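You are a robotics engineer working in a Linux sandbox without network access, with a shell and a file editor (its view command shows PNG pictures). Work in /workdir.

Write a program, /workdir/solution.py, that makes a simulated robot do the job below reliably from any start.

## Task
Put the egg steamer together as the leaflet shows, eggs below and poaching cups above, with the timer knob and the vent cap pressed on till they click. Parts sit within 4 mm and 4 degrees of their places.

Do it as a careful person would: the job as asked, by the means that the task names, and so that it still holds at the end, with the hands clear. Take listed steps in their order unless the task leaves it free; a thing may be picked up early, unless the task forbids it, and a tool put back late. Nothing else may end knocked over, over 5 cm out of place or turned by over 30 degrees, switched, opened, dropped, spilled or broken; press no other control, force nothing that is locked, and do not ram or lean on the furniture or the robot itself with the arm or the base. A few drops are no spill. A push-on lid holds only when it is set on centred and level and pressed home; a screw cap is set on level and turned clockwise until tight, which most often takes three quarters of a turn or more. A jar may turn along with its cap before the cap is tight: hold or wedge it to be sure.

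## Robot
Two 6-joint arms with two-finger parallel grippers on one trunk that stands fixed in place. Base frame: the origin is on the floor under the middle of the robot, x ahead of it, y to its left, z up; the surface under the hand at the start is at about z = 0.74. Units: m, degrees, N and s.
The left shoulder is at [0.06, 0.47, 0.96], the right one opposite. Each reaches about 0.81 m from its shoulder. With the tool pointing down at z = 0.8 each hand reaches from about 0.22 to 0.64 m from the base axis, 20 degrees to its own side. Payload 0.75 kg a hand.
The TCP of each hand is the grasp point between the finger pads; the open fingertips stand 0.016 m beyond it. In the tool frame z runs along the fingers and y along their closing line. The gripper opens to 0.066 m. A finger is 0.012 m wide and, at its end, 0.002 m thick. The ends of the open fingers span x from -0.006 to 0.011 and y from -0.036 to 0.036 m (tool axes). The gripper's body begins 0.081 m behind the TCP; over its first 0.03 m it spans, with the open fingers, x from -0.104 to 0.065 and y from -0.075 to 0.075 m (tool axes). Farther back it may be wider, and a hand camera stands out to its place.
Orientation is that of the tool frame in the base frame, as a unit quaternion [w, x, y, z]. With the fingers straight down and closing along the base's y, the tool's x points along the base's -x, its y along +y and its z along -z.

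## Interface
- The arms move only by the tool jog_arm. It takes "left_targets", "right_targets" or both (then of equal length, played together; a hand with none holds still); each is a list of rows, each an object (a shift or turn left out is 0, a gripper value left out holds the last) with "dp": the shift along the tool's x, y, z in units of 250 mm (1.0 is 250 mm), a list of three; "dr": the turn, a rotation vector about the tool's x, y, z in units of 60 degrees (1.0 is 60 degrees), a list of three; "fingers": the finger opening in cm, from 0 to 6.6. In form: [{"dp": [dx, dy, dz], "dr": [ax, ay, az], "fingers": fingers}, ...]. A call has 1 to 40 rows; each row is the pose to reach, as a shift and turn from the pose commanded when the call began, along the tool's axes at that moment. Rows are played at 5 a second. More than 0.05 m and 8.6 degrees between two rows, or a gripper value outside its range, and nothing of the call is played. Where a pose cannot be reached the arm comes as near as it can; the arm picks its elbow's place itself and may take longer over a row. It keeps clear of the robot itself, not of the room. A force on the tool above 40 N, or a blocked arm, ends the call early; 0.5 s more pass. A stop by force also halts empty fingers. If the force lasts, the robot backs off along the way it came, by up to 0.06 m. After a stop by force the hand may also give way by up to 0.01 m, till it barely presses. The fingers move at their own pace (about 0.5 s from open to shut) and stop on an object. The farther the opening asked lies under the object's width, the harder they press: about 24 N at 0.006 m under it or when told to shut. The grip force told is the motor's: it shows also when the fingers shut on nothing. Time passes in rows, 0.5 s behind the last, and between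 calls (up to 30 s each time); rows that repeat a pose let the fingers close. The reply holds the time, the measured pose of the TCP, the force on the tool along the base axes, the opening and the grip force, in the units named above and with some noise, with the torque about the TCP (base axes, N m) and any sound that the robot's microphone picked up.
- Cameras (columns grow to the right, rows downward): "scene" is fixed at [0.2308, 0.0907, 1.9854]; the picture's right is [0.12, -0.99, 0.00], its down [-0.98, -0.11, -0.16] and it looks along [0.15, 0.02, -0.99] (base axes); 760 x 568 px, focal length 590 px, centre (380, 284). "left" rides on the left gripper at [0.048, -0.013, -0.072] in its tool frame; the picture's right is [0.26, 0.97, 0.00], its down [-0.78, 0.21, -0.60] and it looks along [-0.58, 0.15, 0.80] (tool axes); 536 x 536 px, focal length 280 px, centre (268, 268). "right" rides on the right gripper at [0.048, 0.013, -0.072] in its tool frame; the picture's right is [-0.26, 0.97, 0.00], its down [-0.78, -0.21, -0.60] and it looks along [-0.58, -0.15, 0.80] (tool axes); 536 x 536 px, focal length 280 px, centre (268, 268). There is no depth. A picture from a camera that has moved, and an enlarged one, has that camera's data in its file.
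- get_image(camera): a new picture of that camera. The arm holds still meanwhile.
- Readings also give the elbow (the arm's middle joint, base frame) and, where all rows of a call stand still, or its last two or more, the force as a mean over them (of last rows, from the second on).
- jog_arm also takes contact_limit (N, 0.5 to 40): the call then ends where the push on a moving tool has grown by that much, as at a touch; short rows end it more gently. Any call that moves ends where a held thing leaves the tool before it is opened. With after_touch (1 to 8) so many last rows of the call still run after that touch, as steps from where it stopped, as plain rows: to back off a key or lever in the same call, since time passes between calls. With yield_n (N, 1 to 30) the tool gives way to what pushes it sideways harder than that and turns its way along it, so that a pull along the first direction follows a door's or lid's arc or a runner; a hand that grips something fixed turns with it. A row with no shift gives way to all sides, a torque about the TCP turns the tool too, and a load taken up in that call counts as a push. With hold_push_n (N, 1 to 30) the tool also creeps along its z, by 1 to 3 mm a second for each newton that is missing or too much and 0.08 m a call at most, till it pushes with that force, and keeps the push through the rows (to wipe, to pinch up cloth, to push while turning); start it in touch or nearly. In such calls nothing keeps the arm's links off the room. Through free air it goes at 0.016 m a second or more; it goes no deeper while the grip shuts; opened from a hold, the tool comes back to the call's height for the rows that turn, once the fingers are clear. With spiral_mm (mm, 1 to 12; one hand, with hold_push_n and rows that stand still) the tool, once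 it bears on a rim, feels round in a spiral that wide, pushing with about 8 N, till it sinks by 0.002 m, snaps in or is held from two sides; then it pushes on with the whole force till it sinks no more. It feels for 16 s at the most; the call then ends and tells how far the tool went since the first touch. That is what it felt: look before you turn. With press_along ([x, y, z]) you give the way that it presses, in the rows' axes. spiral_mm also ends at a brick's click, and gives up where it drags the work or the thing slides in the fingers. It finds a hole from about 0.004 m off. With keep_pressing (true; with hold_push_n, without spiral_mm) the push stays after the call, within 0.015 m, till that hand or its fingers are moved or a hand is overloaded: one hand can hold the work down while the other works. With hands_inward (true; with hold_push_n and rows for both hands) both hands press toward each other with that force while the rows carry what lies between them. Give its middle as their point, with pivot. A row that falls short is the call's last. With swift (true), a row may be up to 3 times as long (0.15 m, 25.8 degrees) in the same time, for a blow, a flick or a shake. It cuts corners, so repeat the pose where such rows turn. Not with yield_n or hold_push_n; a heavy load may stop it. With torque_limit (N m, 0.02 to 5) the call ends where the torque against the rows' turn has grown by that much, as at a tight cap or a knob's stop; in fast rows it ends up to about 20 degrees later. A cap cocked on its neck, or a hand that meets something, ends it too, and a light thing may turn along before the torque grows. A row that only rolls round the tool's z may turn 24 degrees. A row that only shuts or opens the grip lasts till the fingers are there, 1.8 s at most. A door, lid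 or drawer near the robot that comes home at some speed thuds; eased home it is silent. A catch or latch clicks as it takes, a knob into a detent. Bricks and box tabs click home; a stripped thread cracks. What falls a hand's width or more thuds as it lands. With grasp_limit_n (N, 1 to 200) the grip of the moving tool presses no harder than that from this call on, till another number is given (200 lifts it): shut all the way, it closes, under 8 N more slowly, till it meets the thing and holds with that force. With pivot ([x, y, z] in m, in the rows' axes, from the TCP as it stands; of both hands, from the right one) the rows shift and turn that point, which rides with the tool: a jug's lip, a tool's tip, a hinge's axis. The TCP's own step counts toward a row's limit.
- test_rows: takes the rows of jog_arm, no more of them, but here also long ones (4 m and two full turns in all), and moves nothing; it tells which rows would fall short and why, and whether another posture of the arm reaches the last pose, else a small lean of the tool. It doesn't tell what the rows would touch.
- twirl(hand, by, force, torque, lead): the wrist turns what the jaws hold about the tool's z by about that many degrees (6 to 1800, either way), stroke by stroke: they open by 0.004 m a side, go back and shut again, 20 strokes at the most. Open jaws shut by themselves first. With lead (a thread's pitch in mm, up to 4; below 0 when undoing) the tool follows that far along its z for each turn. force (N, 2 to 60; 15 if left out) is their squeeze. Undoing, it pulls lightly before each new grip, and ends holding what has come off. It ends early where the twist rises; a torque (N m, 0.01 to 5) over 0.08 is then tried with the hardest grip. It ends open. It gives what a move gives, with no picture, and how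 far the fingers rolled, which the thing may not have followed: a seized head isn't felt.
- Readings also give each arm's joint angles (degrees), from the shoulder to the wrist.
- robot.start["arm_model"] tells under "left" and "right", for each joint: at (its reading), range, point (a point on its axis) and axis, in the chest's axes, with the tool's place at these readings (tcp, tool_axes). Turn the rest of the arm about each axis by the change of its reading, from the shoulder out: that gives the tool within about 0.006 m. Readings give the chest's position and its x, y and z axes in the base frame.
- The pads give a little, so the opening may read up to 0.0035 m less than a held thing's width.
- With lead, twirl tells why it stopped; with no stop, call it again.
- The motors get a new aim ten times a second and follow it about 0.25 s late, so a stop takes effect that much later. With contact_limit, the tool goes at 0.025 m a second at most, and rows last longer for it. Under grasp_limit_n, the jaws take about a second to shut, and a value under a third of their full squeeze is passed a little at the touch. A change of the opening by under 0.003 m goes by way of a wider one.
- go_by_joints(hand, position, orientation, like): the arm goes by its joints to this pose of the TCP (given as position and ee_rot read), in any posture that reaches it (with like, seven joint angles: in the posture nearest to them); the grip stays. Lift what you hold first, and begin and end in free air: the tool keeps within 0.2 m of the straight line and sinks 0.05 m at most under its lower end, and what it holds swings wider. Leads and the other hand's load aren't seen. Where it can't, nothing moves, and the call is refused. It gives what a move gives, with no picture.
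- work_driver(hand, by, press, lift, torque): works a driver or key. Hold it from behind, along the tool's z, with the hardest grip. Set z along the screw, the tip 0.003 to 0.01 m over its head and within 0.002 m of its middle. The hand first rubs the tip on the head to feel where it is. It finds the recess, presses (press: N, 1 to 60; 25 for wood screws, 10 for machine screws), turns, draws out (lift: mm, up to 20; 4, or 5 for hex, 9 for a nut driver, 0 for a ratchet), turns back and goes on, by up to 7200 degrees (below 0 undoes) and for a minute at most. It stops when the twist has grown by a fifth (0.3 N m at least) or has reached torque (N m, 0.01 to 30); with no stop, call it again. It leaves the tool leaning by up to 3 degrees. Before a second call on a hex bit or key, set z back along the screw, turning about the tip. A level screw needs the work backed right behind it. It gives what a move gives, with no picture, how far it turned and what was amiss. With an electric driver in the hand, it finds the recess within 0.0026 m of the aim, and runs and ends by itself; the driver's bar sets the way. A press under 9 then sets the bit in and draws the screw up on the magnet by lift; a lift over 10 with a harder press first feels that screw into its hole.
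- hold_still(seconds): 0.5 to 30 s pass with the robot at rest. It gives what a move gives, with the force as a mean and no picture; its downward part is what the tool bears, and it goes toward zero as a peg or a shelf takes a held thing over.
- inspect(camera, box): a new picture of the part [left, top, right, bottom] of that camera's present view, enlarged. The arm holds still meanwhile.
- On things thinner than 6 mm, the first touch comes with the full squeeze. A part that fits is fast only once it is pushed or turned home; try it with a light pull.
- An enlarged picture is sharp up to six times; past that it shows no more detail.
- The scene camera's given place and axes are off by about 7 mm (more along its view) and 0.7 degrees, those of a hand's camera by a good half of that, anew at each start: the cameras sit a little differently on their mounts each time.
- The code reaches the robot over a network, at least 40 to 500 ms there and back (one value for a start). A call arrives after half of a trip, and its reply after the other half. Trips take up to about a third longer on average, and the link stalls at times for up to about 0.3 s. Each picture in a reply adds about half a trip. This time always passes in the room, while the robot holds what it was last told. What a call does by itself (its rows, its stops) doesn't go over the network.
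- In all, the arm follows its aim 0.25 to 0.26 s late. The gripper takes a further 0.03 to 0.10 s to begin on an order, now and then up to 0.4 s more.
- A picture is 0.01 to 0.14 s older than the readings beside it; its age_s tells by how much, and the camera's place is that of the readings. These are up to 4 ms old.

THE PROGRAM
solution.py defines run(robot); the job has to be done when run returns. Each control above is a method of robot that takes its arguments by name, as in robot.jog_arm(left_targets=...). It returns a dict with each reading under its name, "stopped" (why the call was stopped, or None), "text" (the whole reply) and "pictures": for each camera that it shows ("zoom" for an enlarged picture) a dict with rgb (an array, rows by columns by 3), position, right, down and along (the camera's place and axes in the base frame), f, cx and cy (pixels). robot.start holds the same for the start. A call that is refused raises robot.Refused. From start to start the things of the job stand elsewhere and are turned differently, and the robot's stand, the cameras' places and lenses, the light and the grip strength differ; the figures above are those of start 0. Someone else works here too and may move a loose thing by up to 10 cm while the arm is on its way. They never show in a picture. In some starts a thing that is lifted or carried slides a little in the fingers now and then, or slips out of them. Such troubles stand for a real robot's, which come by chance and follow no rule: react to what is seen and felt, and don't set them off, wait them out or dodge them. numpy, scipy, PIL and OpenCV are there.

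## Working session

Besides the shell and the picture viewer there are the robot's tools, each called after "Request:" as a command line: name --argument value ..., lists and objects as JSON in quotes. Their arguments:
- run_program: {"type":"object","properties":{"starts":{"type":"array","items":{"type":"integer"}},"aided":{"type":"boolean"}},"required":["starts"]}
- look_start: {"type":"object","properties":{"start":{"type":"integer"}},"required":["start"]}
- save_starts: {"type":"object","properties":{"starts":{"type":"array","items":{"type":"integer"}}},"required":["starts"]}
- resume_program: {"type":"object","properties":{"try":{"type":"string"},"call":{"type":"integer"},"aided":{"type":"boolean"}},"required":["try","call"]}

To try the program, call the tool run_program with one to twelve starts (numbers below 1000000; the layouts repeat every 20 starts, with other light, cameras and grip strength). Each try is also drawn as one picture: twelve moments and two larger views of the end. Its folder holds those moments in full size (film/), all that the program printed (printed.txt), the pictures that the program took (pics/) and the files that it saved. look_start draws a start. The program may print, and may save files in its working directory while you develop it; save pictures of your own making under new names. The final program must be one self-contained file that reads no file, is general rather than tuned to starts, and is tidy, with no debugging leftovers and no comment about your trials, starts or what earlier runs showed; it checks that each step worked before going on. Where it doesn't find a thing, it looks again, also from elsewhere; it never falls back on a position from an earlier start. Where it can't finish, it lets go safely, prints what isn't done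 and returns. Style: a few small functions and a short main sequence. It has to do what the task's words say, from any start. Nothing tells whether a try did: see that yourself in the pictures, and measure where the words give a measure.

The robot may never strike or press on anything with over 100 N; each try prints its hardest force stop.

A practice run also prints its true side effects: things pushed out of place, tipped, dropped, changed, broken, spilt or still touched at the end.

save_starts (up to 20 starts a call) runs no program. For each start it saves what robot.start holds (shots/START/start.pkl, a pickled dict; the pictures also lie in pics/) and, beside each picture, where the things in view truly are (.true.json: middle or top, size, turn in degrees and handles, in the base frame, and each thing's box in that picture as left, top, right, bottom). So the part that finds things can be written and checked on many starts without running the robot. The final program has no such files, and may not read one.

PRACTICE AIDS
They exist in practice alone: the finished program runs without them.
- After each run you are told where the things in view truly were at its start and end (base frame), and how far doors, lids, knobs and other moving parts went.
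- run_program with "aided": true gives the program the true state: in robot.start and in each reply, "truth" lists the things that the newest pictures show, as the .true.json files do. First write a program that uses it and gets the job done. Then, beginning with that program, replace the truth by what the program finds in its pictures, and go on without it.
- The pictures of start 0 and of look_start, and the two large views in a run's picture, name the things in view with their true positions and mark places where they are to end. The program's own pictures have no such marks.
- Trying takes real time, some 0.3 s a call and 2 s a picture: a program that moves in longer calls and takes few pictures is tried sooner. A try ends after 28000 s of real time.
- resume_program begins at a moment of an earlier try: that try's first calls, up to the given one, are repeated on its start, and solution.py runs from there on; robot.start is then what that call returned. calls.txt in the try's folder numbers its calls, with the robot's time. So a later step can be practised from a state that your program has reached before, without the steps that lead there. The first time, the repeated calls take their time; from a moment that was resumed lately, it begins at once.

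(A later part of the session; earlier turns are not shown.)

```bash
cd /workdir; cat dev/l_job.py dev/e_arm.py
```

```text
# ---------------------------------------------------------------- the job

TOLERANCE = 4  # mm and degrees
SAG = {"egg": 1.65}  # an egg that leans goes on leaning slowly, so its tilt counts for more


def turn_error(thing, pose):
    return heading((inv(turned_like(pose, thing)) @ thing.pose)[:3, 0])


def misfit(thing, seat):
    """How far a part is from a seat, in mm or degrees, whichever is more."""
    leaning = tilt(inv(seat.pose) @ thing.pose) * SAG.get(thing.kind, 1)
    return max(norm(thing.middle - apply(seat.pose, UP * MIDDLE[thing.kind])), np.hypot(leaning, turn_error(thing, seat.pose)))


def check_seats(bench, kind):
    """Measures the seated parts of a kind; those that are off count as loose again."""
    parts, places = [thing for thing in of_kind(bench.things, kind) if thing.seated], seats(kind, bench.things)
    views = bench.steamer_views(places[0].support, parts[0]) if parts else []
    for thing in parts:
        found = bench.refit(thing, views)
        seat = min(places, key=lambda seat: misfit(thing, seat))
        limit = TOLERANCE if thing.approved or thing.seatings > 1 else TOLERANCE - 0.5
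        thing.seated = thing.approved = misfit(thing, seat) < limit and found or thing.clicked
        if thing.seated and kind in LARGE:
            thing.pose = levelled(thing, seat.pose)
    return all(thing.seated for thing in parts)


def take_by_ends(bench, egg):
    """Takes an egg that has rolled against something to a free spot; tells whether there is a way."""
    egg.pinch = EGG_ENDS
    try:
        carry(bench, next_route(bench, [egg], rests(egg, bench.things)))
    except NoWay:
        return False
    finally:
        egg.pinch = PINCHES["egg"]
    return True


def slide_base_from(bench, part):
    """Slides the base a little from where it first stood, so that a hand gets at a part; tells whether that helps."""
    base, present = bench.base, bench.base.pose
    neighbours = [thing for thing in without(bench.things, base) if not thing.seated]

    def cost(pose):
        if gaps([pose], base.shape.skin, neighbours)[0, :-1].min() < 4:
            return np.inf
        bench.move(base, pose)
        effort = effort_to_take(bench, part)
        bench.move(base, present)
        return effort

    goal = min((shift(offset) @ bench.home for radius in (20, 32) for offset in circle(radius, 36)), key=cost)
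    helps = cost(goal) < np.inf
    if helps:
        slide(bench, base, goal)
    return helps


def unseat(bench, kind):
    """Lets the seated parts of a kind be moved again; tells whether there were any."""
    parts = [thing for thing in of_kind(bench.things, kind) if thing.seated]
    for thing in parts:
        thing.seated = thing.approved = False
    return bool(parts)


def make_room(bench, part):
    """Does something for a part that no hand can get at; tells whether there was anything to do."""
    if part.kind == "egg" and tilt(part.pose) > 60 and take_by_ends(bench, part):
        return True
    on_steamer = norm((part.middle - bench.base.middle)[:2]) < 91
    return unseat(bench, part.kind) if on_steamer else slide_base_from(bench, part)


def set_in(bench, kind):
    """Works on the parts of one kind, those that are hemmed in first, until all of them are seen to sit right."""
    fewest, urgent = np.inf, []
    for _ in range(6 + 4 * KIT[kind]):
        bench.review(kind)
        if not check_seats(bench, kind):
            bench.review(kind)
        loose = [thing for thing in of_kind(bench.things, kind) if not thing.seated]
        if not loose:
            return
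        if len(loose) < fewest:
            fewest, bench.tried = len(loose), []
        hemmed_in = [thing for thing in loose if effort_to_take(bench, thing) == np.inf]
        if hemmed_in and make_room(bench, hemmed_in[0]):
            urgent = hemmed_in[:1]
            continue
        urgent = [thing for thing in without(loose, *hemmed_in) if thing in urgent]
        try:
            carry(bench, next_route(bench, urgent or loose, [hardest_seat(bench, kind)]))
        except NoWay:
            if hemmed_in or not unseat(bench, kind):
                raise
    raise Setback(f"the {kind} does not come to sit right")


def press_home(bench, kind):
    """Presses a push-on part until it has clicked."""
    thing = of_kind(bench.things, kind)[0]
    for _ in range(2):
        if not thing.clicked:
            press(bench, thing)
            set_in(bench, kind)
    if not thing.clicked:
        raise Setback(f"the {kind} does not click")


def straighten(bench, kind):
    """Sees that the work on one kind has not pushed the stack off the base's axis.

    If it has, the top part is slid back, and a little past the axis to draw its support along.
    """
    base, stack = bench.base, [of_kind(bench.things, name)[0] for name in (kind, SEATS[kind][0]) if name in LARGE]
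    for limit in (3.1, 3.5, TOLERANCE):
        if all(norm(off_axis(thing, base)) + 0.85 * abs(turn_error(thing, base.pose)) < limit for thing in stack):
            return
        if limit < TOLERANCE:
            seat = seats(stack[0].kind, bench.things)[0]
            slide(bench, stack[0], shift(-1.4 * off_axis(seat.support, base)) @ turned_like(seat.pose, stack[0]))
            set_in(bench, kind)
    raise Setback(f"the {stack[0].kind} stays off the base's axis")


def assemble(bench, kind):
    """Does one step of the leaflet."""
    set_in(bench, kind)
    if kind in PUSH_ON:
        press_home(bench, kind)
    straighten(bench, kind)


def is_shaky(egg, tray):
    """Whether an egg stands on end on a board, where the first jolt would set it rolling."""
    from_holes = norm(apply(inv(tray.pose), egg.middle)[:2] - HOLDER_HOLES, axis=1)
    return tilt(egg.pose) < 15 and egg.pose[2, 3] > TABLE + BOARD / 2 and from_holes.min() > 15


def secure_eggs(bench):
    """Moves shaky eggs into the holder, those near the table's edge first."""
    for _ in range(KIT["egg"]):
        bench.review("egg")
        shaky = [egg for egg in of_kind(bench.things, "egg") if is_shaky(egg, of_kind(bench.things, "tray")[0])]
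        if not shaky:
            return
        egg = min(shaky, key=lambda egg: egg.middle[0])
        carry(bench, next_route(bench, [egg], [stop for stop in rests(egg, bench.things) if tilt(stop.pose) < 1]))


def prepare(bench):
    """Finds everything on the table and calibrates the arms against the base."""
    for arm in bench.arms:
        arm.go_by_joints(arm.joints)
    bench.park()
    bench.find_base()
    bench.take_stock()
    for arm in bench.arms:
        calibrate(bench.eyes, arm, bench.base, bench.things)


def succeeds(step, bench, *arguments):
    """Does a step; after a setback that it cannot get over, lets go and begins it afresh, twice at most."""
    for _ in range(3):
        try:
            step(bench, *arguments)
            return True
        except Setback as setback:
            print("Setback:", setback)
            let_go(bench)
            for thing in bench.things:
                thing.glimpse = None
    return False


def run(robot):
    bench, to_do = Bench(robot), list(SEATS)
    if succeeds(prepare, bench):
        succeeds(secure_eggs, bench)
        while to_do and succeeds(assemble, bench, to_do[0]):
            to_do.pop(0)
    print(f"Not done: {', '.join(to_do)}." if to_do else "The steamer is assembled.")
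# ---------------------------------------------------------------- the arms

UPPER_ARM, FOREARM, HAND = np.array([60.0, 0, 300]), 300.0, 199.7
JOINT_AXES = (2, 1, 1, 2, 1, 2)
LINK_WEIGHTS = ((1, 7.7, (20, 0, 240)), (2, 3.1, (0, 0, 105)), (3, 4.0, (0, 0, -49)), (4, 1.1, (0, 0, 47)),
                (5, 6.9, (-10, 0, -105)))
GIVE = np.array([0.3, 0.17, 0.107, 0.5, 0.5, 0.5])  # degrees per N m
FRICTION = np.array([0.26, 0.17, 0.5, 0.18, 0.15, 0.33])  # degrees of command that do not move a joint
LOAD_FRICTION = np.array([0, 0.073, 0, 0, 0, 0])
OPEN = 66
# Sigmas of an arm's errors: joint zeros, pose of its foot, pose of its camera, bending under weight.
ERROR_SPREAD = np.array([2, 1, 1, 3, 3, 3, 12, 12, 3, 0.2, 0.2, 0.01, 4, 4, 4, 0.5, 0.5, 0.5, 0.03, 0.05, 0.3, 0.3])


class Setback(Exception):
    """A step did not go as planned."""


class Arm:
    """One arm: its kinematics, its calibration, and moves that make up for sag and friction."""

    def __init__(self, robot, side):
        self.robot, self.side = robot, side
        model = robot.start["arm_model"][side]
        self.foot = shift(1000 * (np.array(robot.start["chest position"]) + model["point"][1]))
        self.outward = np.sign(self.foot[1, 3])
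        self.signs = np.array([-self.outward, 1, 1, -self.outward, 1, -self.outward])
        self.errors = np.zeros(len(ERROR_SPREAD))
        self.command = None
        self.load = self.grasp = self.other = None
        self.work = None  # the part that the hand last went for; a click is put down to it
        self.read(robot.start)
        self.mount = inv(self.links(self.joints)[-1]) @ View(robot.start["pictures"][side]).told

    def links(self, q):
        steps = (self.foot @ rot_z(q[0]), rot_y(q[1]), shift(UPPER_ARM) @ rot_y(q[2]),
                 shift(0, 0, FOREARM) @ rot_z(q[3]), rot_y(q[4]), rot_z(q[5]) @ shift(0, 0, HAND))
        return list(itertools.accumulate(steps, np.matmul))

    def rates(self, q, point=(0, 0, 0)):
        """Shift and turn of a point of the hand for one degree of each joint."""
        links = np.array(self.links(q))
        axes = links[np.arange(6), :3, JOINT_AXES]
        return np.c_[np.radians(np.cross(axes, apply(links[-1], point) - links[:, :3, 3])), axes].T

    def weight_torques(self, q):
        links = np.array(self.links(q))
        axes = links[np.arange(6), :3, JOINT_AXES]
        torques = np.zeros(6)
        for link, weight, centre in LINK_WEIGHTS:
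            lever = apply(links[link], centre) - links[:, :3, 3]
            torques[:link + 1] += weight * (lever[:, 0] * axes[:, 1] - lever[:, 1] * axes[:, 0])[:link + 1] / 1000
        return torques

    def deviation(self, q, errors):
        return errors[:6] + np.r_[0, errors[18:], 0] * self.weight_torques(q)

    def stand(self, errors):
        return self.foot @ from_twist(errors[6:12])

    def tool(self, q=None, errors=None):
        """The true pose of the tool at these joint readings."""
        q, errors = self.joints if q is None else q, self.errors if errors is None else errors
        return self.stand(errors) @ inv(self.foot) @ self.links(q + self.deviation(q, errors))[-1]

    def lens(self, errors=None):
        """The camera's pose in the tool frame."""
        return self.mount @ from_twist((self.errors if errors is None else errors)[12:18])

    def postures(self, poses):
        """Joint readings for many tool poses, bending aside; the elbow is NaN out of reach."""
        poses = inv(self.stand(self.errors)) @ poses
        wrist = poses[..., :3, 3] - HAND * poses[..., :3, 2]
        out, upper, crook = np.hypot(wrist[..., 0], wrist[..., 1]), norm(UPPER_ARM), np.arctan2(*UPPER_ARM[::2])
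        cosine = (out ** 2 + wrist[..., 2] ** 2 - upper ** 2 - FOREARM ** 2) / (2 * upper * FOREARM)
        bend = np.arccos(np.clip(cosine, -1, 1))
        lean = np.arctan2(out, wrist[..., 2]) - np.arctan2(FOREARM * np.sin(bend), upper + FOREARM * np.cos(bend))
        waist, pitch = np.arctan2(wrist[..., 1], wrist[..., 0]), lean + bend
        ahead, left = polar(1, np.degrees(waist)), polar(1, np.degrees(waist) + 90)
        sine, cos = np.sin(pitch)[..., None], np.cos(pitch)[..., None]
        hand = np.stack([ahead * cos - UP * sine, left, ahead * sine + UP * cos], -2) @ poses[..., :3, :3]
        return np.degrees(np.stack([
            waist, lean - crook, np.where(cosine > 1, np.nan, bend + crook),
            np.arctan2(hand[..., 1, 2], hand[..., 0, 2]), np.arccos(np.clip(hand[..., 2, 2], -1, 1)),
            np.arctan2(hand[..., 2, 1], -hand[..., 2, 0])], -1)) - self.errors[:6]

    def posture(self, pose):
        q = self.postures(pose)
        if not within_limits(q, 0):
            raise Setback("a pose is out of reach")
        return q + self.errors[:6] - self.deviation(q, self.errors)

    def read(self, reply):
        """Takes a reply's readings; the pose sharpens the rounded joint angles."""
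        q = np.delete(reply[self.side + "_joint angles"], 2) * self.signs
        told = shift(1000 * np.array(reply[self.side + "_position"]))
        told[:3, :3] = Rotation.from_quat(np.roll(reply[self.side + "_ee_rot"], -1)).as_matrix()
        own = self.links(q)[-1]
        weights = np.repeat([0.25, 0.75], 3)
        miss = weights * np.r_[(told - own)[:3, 3], to_twist(told @ inv(own))[3:]]
        rates = weights[:, None] * self.rates(q)
        self.joints = q + np.linalg.solve(rates.T @ rates + np.eye(6), rates.T @ miss)
        self.opening = 1000 * reply[self.side + "_gripper_width"]
        self.reply = reply

    def call(self, control, **arguments):
        try:
            reply = control(**arguments)
        except self.robot.Refused as refusal:
            raise Setback(str(refusal)) from refusal
        self.read(reply)
        self.other.read(reply)
        if self.work and self.work.kind in PUSH_ON and re.search("heard:.*(snap|click)", reply["text"]):
            self.work.clicked = self.work.seated = True
        if self.load:
            self.load.pose = self.tool() @ self.grasp
        if reply["stopped"]:
            self.command = None
            raise Setback(reply["stopped"])

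    def go_by_joints(self, q):
        """A move through free air that also makes the commanded pose known."""
        pose = self.links(q + self.lead(q, 0))[-1]
        self.call(self.robot.go_by_joints, hand=self.side, position=(pose[:3, 3] / 1000).tolist(),
                  orientation=np.roll(Rotation.from_matrix(pose[:3, :3]).as_quat(), 1).tolist(),
                  like=np.insert(q * self.signs, 2, 0).tolist())
        self.command = pose

    def commanded(self):
        """The commanded pose; after a stop it can only be guessed."""
        return self.links(self.joints + self.lead(self.joints, 0))[-1] if self.command is None else self.command

    def send(self, poses, opening=None, **options):
        """Plays commanded poses as rows."""
        track = [self.commanded()]
        for pose in poses:
            count = int(span(track[-1], pose, 49, 8.5)) + 1
            track += [between(track[-1], pose, (k + 1) / count) for k in range(count)]
        for first in range(0, len(track) - 1, 40):
            twists = [to_twist(inv(track[first]) @ pose).round(6) for pose in track[first + 1:first + 41]]
            rows = [{"dp": (t[:3] / 250).tolist(), "dr": (t[3:] / 60).tolist()} for t in twists]
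            if opening is not None:
                rows[0]["fingers"] = float(np.clip(opening, 0, OPEN)) / 10
            self.call(self.robot.jog_arm, **{self.side + "_targets": rows}, **options)
            self.command = None if self.command is None else track[first + len(rows)]

    def ease(self, poses, opening=None, **options):
        """Plays rows that give way to a hard push; they also land more exactly than plain ones."""
        self.send(poses, opening, yield_n=30, **options)

    def lead(self, q, way):
        """How far the command has to lie ahead of joints that move this way (-1, 0 or 1 each)."""
        torques = self.weight_torques(q)
        return way * (FRICTION + LOAD_FRICTION * np.abs(torques)) - GIVE * torques

    def commands(self, path):
        """The commanded poses that take the joints through these postures."""
        poses, last, way = [], self.joints, np.zeros(6)
        for q in path:
            moving = np.abs(q - last) > 0.02
            way = np.where(moving, np.sign(q - last), way)
            last = np.where(moving, q, last)
            poses.append(self.links(q + self.lead(q, way))[-1])
        return poses

    def follow(self, path, play, opening=None):
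        play(self.commands([*path, path[-1]]), opening)
        if span(self.tool(), self.tool(path[-1]), 22, 5) > 1:
            self.command = None
            raise Setback("the arm did not get where it was sent")

    def sweep(self, start, end, pace=38):
        """Postures from one to another, easing in and out."""
        poses = [self.links(q)[-1] for q in np.linspace(start, end, 6)]
        count = int(1.57 * 5 * max(span(a, b, pace, 8.2) for a, b in zip(poses, poses[1:]))) + 1
        return [start + (end - start) * share for share in eased(count)]

    def straight(self, pose, pace):
        """Postures along a straight line, easing in and out."""
        start = self.tool()
        count = int(1.5 * span(start, pose, pace, 6)) + 1
        return [self.posture(between(start, pose, share)) for share in eased(count)]

    def glide(self, pose, pace):
        self.follow(self.straight(pose, pace), self.ease)

    def run_in(self, pose):
        """A way down to a pose that takes up each joint's slack: its first posture and its commands."""
        goal = self.posture(pose)
        elbow = 1 if goal[2] > self.posture(shift(0, 0, 1) @ pose)[2] else -1
        way = np.array([1, 1, elbow, -1, -1, 1])
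        back = self.rates(goal, (0, 0, -HAND))[:3] @ (way * [-0.25, 0.2 * elbow - 0.8, -0.8, 0, 0, 0])
        last = self.links(goal + self.lead(goal, way))[-1]
        return (self.posture(shift(back) @ pose) - way * [0, 0.1, 0.1, 0.7, 0.9, 0.7],
                [shift(back * share) @ last for share in (1, 0.5, 0.15, 0, 0)])

    def land(self, pose, point, tolerance, opening=None):
        """Comes down until a point of the hand is where it would be at this tool pose, ready to sink on."""
        for attempt, gain in enumerate((0.85, 0.6, 0.5, 0.5, 0)):
            first, poses = self.run_in(pose)
            self.ease(self.commands(self.straight(self.tool(first), 12)) + poses, opening)
            miss = apply(self.tool(), point) - apply(pose, point)
            if norm(miss * [1, 1, 0.15]) < tolerance * (1 + 0.2 * attempt ** 2):
                return
            if norm(miss * [1, 1, 0.6]) > 6:
                break
            self.command = shift(gain * miss * [1, 1, 0.7]) @ self.commanded()
        raise Setback("the hand does not settle")

    def push(self, offset, pace=4):
        """Shifts the command without turning it."""
        start = self.commanded()
        count = int(norm(offset) / pace) + 1
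        self.ease([shift(offset * min((k + 1) / count, 1)) @ start for k in range(count + 1)])

    def sink_to(self, pose):
        self.push(UP * (pose - self.tool())[2, 3])

    def sinking_drift(self):
        """How far the hand strays aside as it sinks after a landing."""
        return apply(rot_z(self.joints[0]), [0.15, 0.27, 0])

    def touch_down(self, pose):
        """Sinks gently until the tool is at the pose's height or is borne."""
        self.sink_to(shift(0, 0, 2) @ pose)
        lag = 0
        for _ in range(4):
            if (self.tool() - pose)[2, 3] > 0.1 and lag < 2.5:
                self.sink_to(shift(0, 0, -0.8) @ pose)
                lag += (self.tool() - pose)[2, 3] + 0.8

    def shove(self, pose):
        """Works the tool toward a nearby pose against friction, by moving the command on by what is missing."""
        for _ in range(7):
            missing = span(self.tool(), pose, 0.9, 0.6)
            if missing > 1:
                start, end = self.commanded(), pose @ inv(self.tool()) @ self.commanded()
                self.ease([between(start, end, share) for share in eased(int(missing / 3) + 1)] + [end])

    def give(self, force, point):
        """How far the command has to shift for a blocked point of the hand to push with this force."""
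        rates = self.rates(self.joints, point)[:3]
        return rates @ (GIVE * np.degrees(rates.T @ force) / 1000)

    def grip(self, opening, **options):
        self.ease([self.commanded()] * 2, opening, **options)

    def squeezes(self):
        return self.opening > 0.4 and self.reply[self.side + "_finger_force"] > 5

    def bodies(self):
        """The arm's (shape, pose) pairs."""
        links = self.stand(self.errors) @ inv(self.foot) @ self.links(self.joints + self.errors[:6])
        return [(hand_shape(round(self.opening)), self.tool()), (LINK_SHAPE, links[2]),
                (LINK_SHAPE, links[1] @ swing(UP, UPPER_ARM))]


def span(a, b, length, angle):
    """The step between two poses in units of a length or an angle, whichever counts more."""
    step = to_twist(inv(a) @ b)
    return max(norm(step[:3]) / length, norm(step[3:]) / angle)


def within_limits(q, margin=1.0):
    low = np.array([-100, -60, 17, -150, 4, -173]) + margin * np.array([0, 0, 7, 50, 8, 8])
    high = np.array([100, 70.3, 162, 150, 124, 173]) - margin * np.array([0, 1.5, 8, 50, 8, 8])
    camera_clear = (q[..., 4] < 108 - 8 * margin) | (np.abs(q[..., 5]) < 130 - 8 * margin)
    return ((q > low) & (q < high)).all(-1) & camera_clear
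```

```bash
cd /workdir; cat dev/d_vision.py dev/i_bench.py
```

```text
# ---------------------------------------------------------------- fitting shapes to pictures

class View:
    """A picture with its camera. blockers are (shape, pose) pairs that may stand in the way."""

    def __init__(self, picture):
        left, _, right = np.linalg.svd(np.c_[picture["right"], picture["down"], picture["along"]])
        self.told = shift(1000 * np.array(picture["position"]))
        self.told[:3, :3] = left @ right
        self.pose = self.told
        self.focal = picture["f"]
        self.centre = np.array([picture["cx"], picture["cy"]]) - 0.5
        self.rgb = cv2.GaussianBlur(np.float32(picture["rgb"]), (0, 0), 0.8) + 8
        self.size = np.array(self.rgb.shape[1::-1])
        self.camera, self.blockers = None, []
        self.slack = np.eye(3) * 1e-4  # covariance of the camera's place

    def project(self, points):
        local = apply(inv(self.pose), points)
        return self.centre + self.focal * local[..., :2] / np.maximum(local[..., 2:], 1)

    def ray(self, pixel):
        return self.pose[:3, :3] @ np.r_[(pixel - self.centre) / self.focal, 1]

    def on_level(self, pixel, z):
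        ray = self.ray(pixel)
        return self.pose[:3, 3] + ray * (z - self.pose[2, 3]) / ray[2]

    def scale(self, point):
        """Pixels per mm at a point."""
        return self.focal / max(apply(inv(self.pose), point)[2], 20)

    def across(self, point):
        """The matrix that keeps what lies across the line of sight to a point."""
        sight = unit(point - self.pose[:3, 3])
        return np.eye(3) - np.outer(sight, sight)

    def holds(self, pixels, border=3):
        return ((pixels > border) & (pixels < self.size - 1 - border)).all(-1)

    def colours(self, pixels):
        pixels = np.float32(pixels)
        return cv2.remap(self.rgb, pixels[..., 0], pixels[..., 1], cv2.INTER_LINEAR,
                         borderMode=cv2.BORDER_REPLICATE)

    def visible(self, shape, pose, others=(), rough=False):
        """The edge rows of a shape that neither it nor the blockers nor these other things hide."""
        eye = apply(inv(pose), self.pose[:3, 3])
        rows = shape.outline(eye, rough)
        rows = rows[self.holds(self.project(apply(pose, rows[:, :3])))]
        rows = rows[~shape.hides(rows[:, :3], eye)]
        for other, place in self.blockers + [(thing.shape, thing.pose) for thing in others]:
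            into = inv(place) @ pose
            start, end = apply(into, [shape.centre, eye]) - other.centre
            share = np.clip(start @ (start - end) / norm(start - end) ** 2, 0, 1)
            if not other.clear and norm(start + share * (end - start)) < shape.radius + other.radius:
                rows = rows[~other.hides(apply(into, rows[:, :3]), apply(into, eye), 1.0)]
        return rows

    def normals(self, rows, pose):
        """Pixels and outward picture normals of edge rows."""
        points = apply(pose, rows[:, :3])
        pixels = self.project(points)
        tangents = unit(self.project(points + 0.05 * rows[:, 3:6] @ pose[:3, :3].T) - pixels)
        outward = self.project(points + 0.05 * rows[:, 6:9] @ pose[:3, :3].T) - pixels
        normals = tangents[:, ::-1] * [1, -1]
        return pixels, normals * np.where((normals * outward).sum(1) < 0, -1, 1)[:, None]

    def match(self, rows, pose, reach):
        """For each edge row: its normal, the offset of the likeliest edge, and that edge's weight."""
        pixels, normals = self.normals(rows, pose)
        stride = max(reach / 10, 1)
        steps = stride * np.arange(-min(reach, 10) - 3, min(reach, 10) + 4)
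        probes = pixels[:, None] + normals[:, None] * steps[:, None]
        aside = normals[:, None, ::-1] * [1, -1]
        profile = sum(self.colours(probes + k * aside) for k in (-1.7, 0, 1.7)) / 3
        root, log = 10 * np.sqrt(profile), np.log(profile)
        slope = norm(root[:, 3:-1] - root[:, 1:-3], axis=2) / np.sqrt(stride)
        strength = edge_strength(slope, log[:, :-4] - log[:, 4:], rows[:, None, 9:12])
        before, here, after = slope[:, :-2], slope[:, 1:-1], slope[:, 2:]
        strength = np.where((here > before) & (here >= after), strength[:, 1:-1], 0)
        offsets = steps[3:-3] + 0.5 * stride * (before - after) / np.minimum(before - 2 * here + after, -1e-6)
        best = np.arange(len(rows)), (strength * np.exp(-(steps[3:-3] / reach) ** 2)).argmax(1)
        return normals, np.clip(offsets[best], -reach - 1, reach + 1), strength[best]

    def jacobian(self, points, normals, pivot):
        """Motion along the normals for a shift and a turn (about pivot) of the points."""
        local = apply(inv(self.pose), points)
        pull = np.c_[normals, -(normals * local[:, :2]).sum(1) / local[:, 2]] * self.focal / local[:, 2:]
        pull = pull @ self.pose[:3, :3].T
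        return np.c_[pull, np.radians(np.cross(points - pivot, pull))]


def edge_strength(slope, step, cue):
    agrees = np.where(np.any(cue, axis=-1), np.clip((step * cue).sum(-1), 0, 1), 1)
    return agrees * slope ** 2 / (slope ** 2 + 16)


def moved(pose, twist, pivot):
    return shift(pivot + twist[:3]) @ turn(twist[3:]) @ shift(-pivot) @ pose


class Fit:
    """Fits a part's edges to views. spread is the prior's sigma: shift along and turn about x, y, z."""

    def __init__(self, kind, pose, views, spread, others=()):
        self.kind, self.shape, self.views, self.others = kind, SHAPES[kind], views, others
        self.pose = self.prior = pose
        self.spread = np.array(spread, float)
        self.rough = False
        self.drifts = np.zeros((len(views), 3))
        self.scores = np.zeros(len(views))
        self.counts = np.zeros(len(views))
        self.drift_weights = np.zeros((len(views), 3, 3))

    @property
    def middle(self):
        return apply(self.pose, [0, 0, MIDDLE[self.kind]])

    @property
    def score(self):
        return np.average(self.scores, weights=self.counts + 1e-6)

    def departure(self):
        before = apply(self.prior, [0, 0, MIDDLE[self.kind]])
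        return np.r_[self.middle - before, to_twist(self.pose @ inv(self.prior))[3:]]

    def step(self, outlines, reach):
        """One Gauss-Newton step for the pose and for each view's drift.

        A drift along the line of sight stands for an error in the part's apparent size.
        """
        firmness = (reach / 2) ** 3 if len(self.views) > 1 else 1e6
        blocks = [np.diag(1 / self.spread ** 2)]
        for view in self.views:
            across, depth_doubt = view.across(self.middle), 0.4 * view.focal / view.scale(self.middle) / self.shape.radius
            blocks.append(firmness * across @ np.linalg.inv(view.slack) @ across
                          + (reach / 2) ** 3 * (np.eye(3) - across) / depth_doubt ** 2)
        normal = block_diag(*blocks)
        pull = -normal @ np.r_[self.departure(), self.drifts.ravel()]
        for i, (view, rows) in enumerate(zip(self.views, outlines)):
            slots = np.r_[0:6, 6 + 3 * i:9 + 3 * i]
            self.counts[i], self.scores[i] = len(rows), 0
            if len(rows) >= 8:
                pose = shift(self.drifts[i]) @ self.pose
                normals, offsets, strength = view.match(rows, pose, reach)
                noise = np.hypot(0.5, 0.1 * view.scale(self.middle))
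                self.scores[i] = np.sum(strength * np.exp(-0.5 * (offsets / max(noise, 0.2 * reach)) ** 2)) / (len(rows) + 10)
                weights = strength / (1 + (offsets / max(0.7 * reach - 0.6, 1.5 * noise)) ** 2) ** 2 / noise ** 2
                rates = view.jacobian(apply(pose, rows[:, :3]), normals, self.middle)
                rates = np.c_[rates, rates[:, :3]]
                normal[np.ix_(slots, slots)] += rates.T @ (rates * weights[:, None])
                pull[slots] += rates.T @ (weights * offsets)
            self.drift_weights[i] = normal[np.ix_(slots[6:], slots[6:])]
        normal[:6, :6] += 0.004 * np.eye(6)
        if self.rough or self.kind not in SYMMETRY:
            normal[3:6, 3:6] += 1e4 * np.outer(self.pose[:3, 2], self.pose[:3, 2])
        change = np.linalg.solve(normal, pull)
        self.pose = moved(self.pose, change[:6], self.middle)
        self.drifts += change[6:].reshape(-1, 3)

    def refine(self, *reaches):
        for reach in reaches:
            outlines = [view.visible(self.shape, self.pose, self.others, self.rough) for view in self.views]
            self.step(outlines, reach)
            self.step(outlines, reach)
        return self

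    def branch(self, pose, rough=None):
        other = Fit(self.kind, self.prior, self.views, self.spread, self.others)
        other.pose, other.drifts = pose, self.drifts.copy()
        other.rough = self.rough if rough is None else rough
        return other

    def slides(self, radius, count):
        """The likeliest shifts across the first view, within radius: (score, pose) pairs."""
        view = self.views[0]
        rows = view.visible(self.shape, self.pose, self.others, self.rough)
        if len(rows) < 8:
            return [(0, self.pose)]
        rows = rows[::len(rows) // 110 + 1]
        pixels, normals = view.normals(rows, self.pose)
        pitch = max(1.5, radius * view.scale(self.middle) / 16)
        axis = pitch * np.arange(-16, 17)
        axis = axis[np.abs(axis) < radius * view.scale(self.middle) + pitch]
        grid = np.stack(np.meshgrid(axis, axis), -1).reshape(-1, 1, 2)
        inner, outer = (view.colours(pixels + grid + s * (0.5 * pitch + 0.7) * normals) for s in (-1, 1))
        slope = 10 * norm(np.sqrt(inner) - np.sqrt(outer), axis=2)
        votes = edge_strength(slope, np.log(inner / outer), rows[:, 9:12]).mean(1).reshape(len(axis), -1)
        votes = np.where(votes >= cv2.dilate(votes, np.ones((3, 3))), votes, 0).ravel()
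        centre, found = view.project(self.middle), []
        for best in np.argsort(-votes)[:count]:
            offset = (view.ray(centre + grid[best, 0]) - view.ray(centre)) * view.focal / view.scale(self.middle)
            ray, weights = unit(view.ray(centre + grid[best, 0])), 1 / self.spread[:3] ** 2
            offset -= ray * ((weights * ray) @ offset) / ((weights * ray) @ ray)
            found.append((votes[best], shift(offset) @ self.pose))
        return found

    def search(self, radius, count=3):
        """The best fit within radius of the present pose."""
        reach = int(np.clip(0.3 * radius * self.views[0].scale(self.middle), 4, 12))
        poses = [self.pose] + [pose for _, pose in self.slides(radius, count)]
        return best_of([self.branch(pose).refine(reach, reach // 2 + 1, 2) for pose in poses]).refine(3, 2)

    def shake(self, *jolts):
        """Leaves a false optimum, if this is one, by trying these turns about the part's own axes."""
        best, pivot = self, UP * MIDDLE[self.kind]
        for _ in range(3):
            tried = best_of([best.branch(best.pose @ moved(np.eye(4), np.r_[0, 0, 0, jolt] * sign, pivot)).refine(12, 6, 4, 2)
                             for jolt in jolts for sign in (-1, 1)])
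            if tried.score < best.score + 0.01:
                break
            best = tried
        return best


def best_of(fits):
    return max(fits, key=lambda fit: fit.score)


# ---------------------------------------------------------------- keeping track of the parts

KIT = {"tier": 1, "rack": 1, "lid": 1, "ring": 1, "beaker": 1, "cup": 4, "cap": 1, "knob": 1, "egg": 5}
LEAST_SCORE = {"base": 0.4, "tier": 0.45, "rack": 0.33, "lid": 0.28, "ring": 0.14, "beaker": 0.3, "cup": 0.27,
               "cap": 0.35, "knob": 0.35, "egg": 0.35}
LOOKOUTS = np.array([[waist, 15, 85, 0, 105, 0] for waist in (0, -45)], float)
NOWHERE = shift(0, 0, -1000)


class Bench:
    """The arms, the cameras, and what they know to be on the table."""

    def __init__(self, robot):
        self.arms = [Arm(robot, side) for side in ("left", "right")]
        self.arms[0].other, self.arms[1].other = self.arms[::-1]
        self.eyes = Eyes(robot, self.arms)
        self.base = Thing("base", NOWHERE)
        self.home = NOWHERE  # where the base was first seen
        self.things = [Thing("trunk", np.eye(4)), Thing("clutter", np.eye(4)), self.base]
        self.tried = []  # tool poses that did not get the present part seated

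    def park(self):
        for arm in sorted(self.arms, key=lambda arm: -arm.tool()[1, 3] * arm.outward):
            take_posture(arm, PARK, self.things)

    def views(self, points, first="scene"):
        cameras = sorted(("scene", "left", "right"), key=lambda camera: camera != first)
        return [view for camera in cameras if (view := self.eyes.view(camera, points))]

    def surveys(self):
        """Looks at the table with the fixed camera and then with each hand from above."""
        yield Survey(self.eyes.view("scene"))
        for arm in self.arms:
            for posture in LOOKOUTS:
                take_posture(arm, posture, self.things)
                yield Survey(self.eyes.view(arm.side))
            self.park()
        yield Survey(self.eyes.view("scene"))

    def move(self, thing, pose):
        """Notes a new pose; the base takes the seated parts along."""
        if thing is self.base:
            for rider in self.things:
                rider.pose = pose @ inv(thing.pose) @ rider.pose if rider.seated else rider.pose
        thing.pose = pose

    def find_base(self):
        """Finds the base and levels the fixed camera on it; everything else is measured against the two."""
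        for survey in self.surveys():
            for spot in survey.spots("base")[:4]:
                view = self.eyes.view("scene", ball(spot, 185))
                fit = view and identify("base", spot, [view], [])
                if fit and fit.score > 0.55:
                    level = moved(np.eye(4), to_twist(swing(fit.pose[:3, 2], UP)), self.eyes.scene[:3, 3])
                    level = shift(0, 0, TABLE - (level @ fit.pose)[2, 3]) @ level
                    self.eyes.scene = level @ self.eyes.scene
                    self.base.pose = self.home = level @ fit.pose
                    return self.park()
        raise Setback("the base is not to be seen")

    def take_stock(self):
        """Places the furniture, and each part at its likeliest spot until it is looked at closely."""
        survey = Survey(self.eyes.view("scene"))
        self.things = of_kind(self.things, "trunk", "base")
        for kind, (count, x) in FURNITURE.items():
            fits = [identify(kind, [x, y, TABLE], [survey.view], self.things) for y in range(-500, 501, 125)]
            for _ in range(count):
                self.things.append(Thing(kind, best_of(f for f in fits if vacant(kind, f.middle, self.things)).pose))
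        for kind, count in KIT.items():
            spots = survey.spots(kind)
            for _ in range(count):
                poses = (resting(kind, spot, np.eye(4), self.things) for spot in spots if vacant(kind, spot, self.things))
                self.things.append(Thing(kind, next(poses, NOWHERE)))

    def locate(self, thing, survey):
        """Looks closely for a part where it was, then where the survey suggests."""
        kind = thing.kind
        others = [other for other in without(self.things, thing) if not (other.seated and thing is self.base)]
        for spot in itertools.chain([] if thing.pose is NOWHERE else [thing.middle], survey.candidates(kind, others)):
            views = self.views(ball(spot, thing.shape.radius + 25), survey.view.camera)
            fit = views and identify(kind, spot, views, others, [thing.pose] if norm(spot - thing.middle) < 1 else [])
            if (fit and fit.score > LEAST_SCORE[kind] and survey.likeness(kind, [fit.middle])[0] > 0.02
                    and vacant(kind, fit.middle, of_kind(others, kind))):
                return self.move(thing, fit.pose)
        self.move(thing, NOWHERE)

    def review(self, wanted):
        """With the arms parked, follows up whatever has moved; searches on while a wanted kind is missing."""
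        loose = [thing for thing in of_kind(self.things, "base", *KIT) if not thing.seated]
        for survey in self.surveys():
            for thing in loose:
                if thing.pose is NOWHERE or self.has_moved(thing, survey.view):
                    self.locate(thing, survey)
                thing.glimpse = self.glimpse(thing, survey.view) if survey.view.camera == "scene" else None
            loose = [thing for thing in loose if thing.pose is NOWHERE]
            if not of_kind(loose, "base", wanted):
                return self.park()
        raise Setback(f"the {loose[0].kind} is not to be seen")

    def glimpse(self, thing, view):
        fit = Fit(thing.kind, thing.pose, [view], [4, 4, 0.1, 0.1, 0.1, 1], without(self.things, thing)).refine(3, 2)
        return fit.score, fit.middle

    def has_moved(self, thing, view):
        if thing.glimpse is None:
            return True
        score, middle = self.glimpse(thing, view)
        return score < 0.7 * thing.glimpse[0] or norm(middle - thing.glimpse[1]) > 2.5

    def steamer_views(self, support, part, first="scene"):
        """Views of the steamer and a part over it, lined up on the base and on what will bear the part."""
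        anchors = [self.base] + without([support], self.base)
        views = self.views(np.vstack([thing.skin[::3] + offset for thing in anchors + [part]
                                      for offset in circle(14, 4)]), first)
        for anchor in anchors:
            fit = Fit(anchor.kind, anchor.pose, views, [2, 2, 0.05, 0.03, 0.03, 2], without(self.things, anchor))
            fit = best_of([fit.branch(fit.pose).refine(*reaches) for reaches in ((4, 3, 2), (16, 9, 5, 3, 2))])
            if fit.score < LEAST_SCORE[anchor.kind] * 0.7:
                raise Setback(f"the {anchor.kind} is not where it was")
            self.move(anchor, fit.pose)
            for view, drift, weights in zip(views, fit.drifts, fit.drift_weights):
                view.pose = shift(-view.across(fit.middle) @ drift) @ view.pose
                view.slack = np.linalg.inv(weights) + 0.04 * np.eye(3)
        return views

    def refit(self, thing, views, spread=(4, 4, 4, 5, 5, 5)):
        """Measures a part that is about where it is thought to be; tells whether it was there."""
        def from_afar(offset):
            return start.branch(shift(offset) @ thing.pose).refine(24, 14, 8, 4, 2)

        start = Fit(thing.kind, thing.pose, views, spread, without(self.things, thing))
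        fit = best_of([start.search(8), from_afar(0 * UP)])
        if fit.score < 1.45 * LEAST_SCORE[thing.kind]:
            fit = best_of([fit, *map(from_afar, 12 * np.r_[np.eye(3), -np.eye(3)])])
        fit = fit.shake((7, 0, 0), (0, 7, 0))
        if fit.score > LEAST_SCORE[thing.kind]:
            thing.pose = fit.pose
        return thing.pose is fit.pose

    def confirm(self, thing, arm):
        """Measures a part with the hand that is about to touch it; if it is not as expected, looks afresh from there."""
        expected, view = thing.middle, self.eyes.view(arm.side, ball(thing.middle, thing.shape.radius + 20))
        if not (view and self.refit(thing, [view], (3, 3, 2, 0.5, 0.5, 0.5))) or norm(thing.middle - expected) > 8:
            thing.glimpse = None
            if can_give_way(thing):
                self.locate(thing, Survey(self.eyes.view(arm.side)))
            raise Setback(f"the {thing.kind} is not where it was")
```

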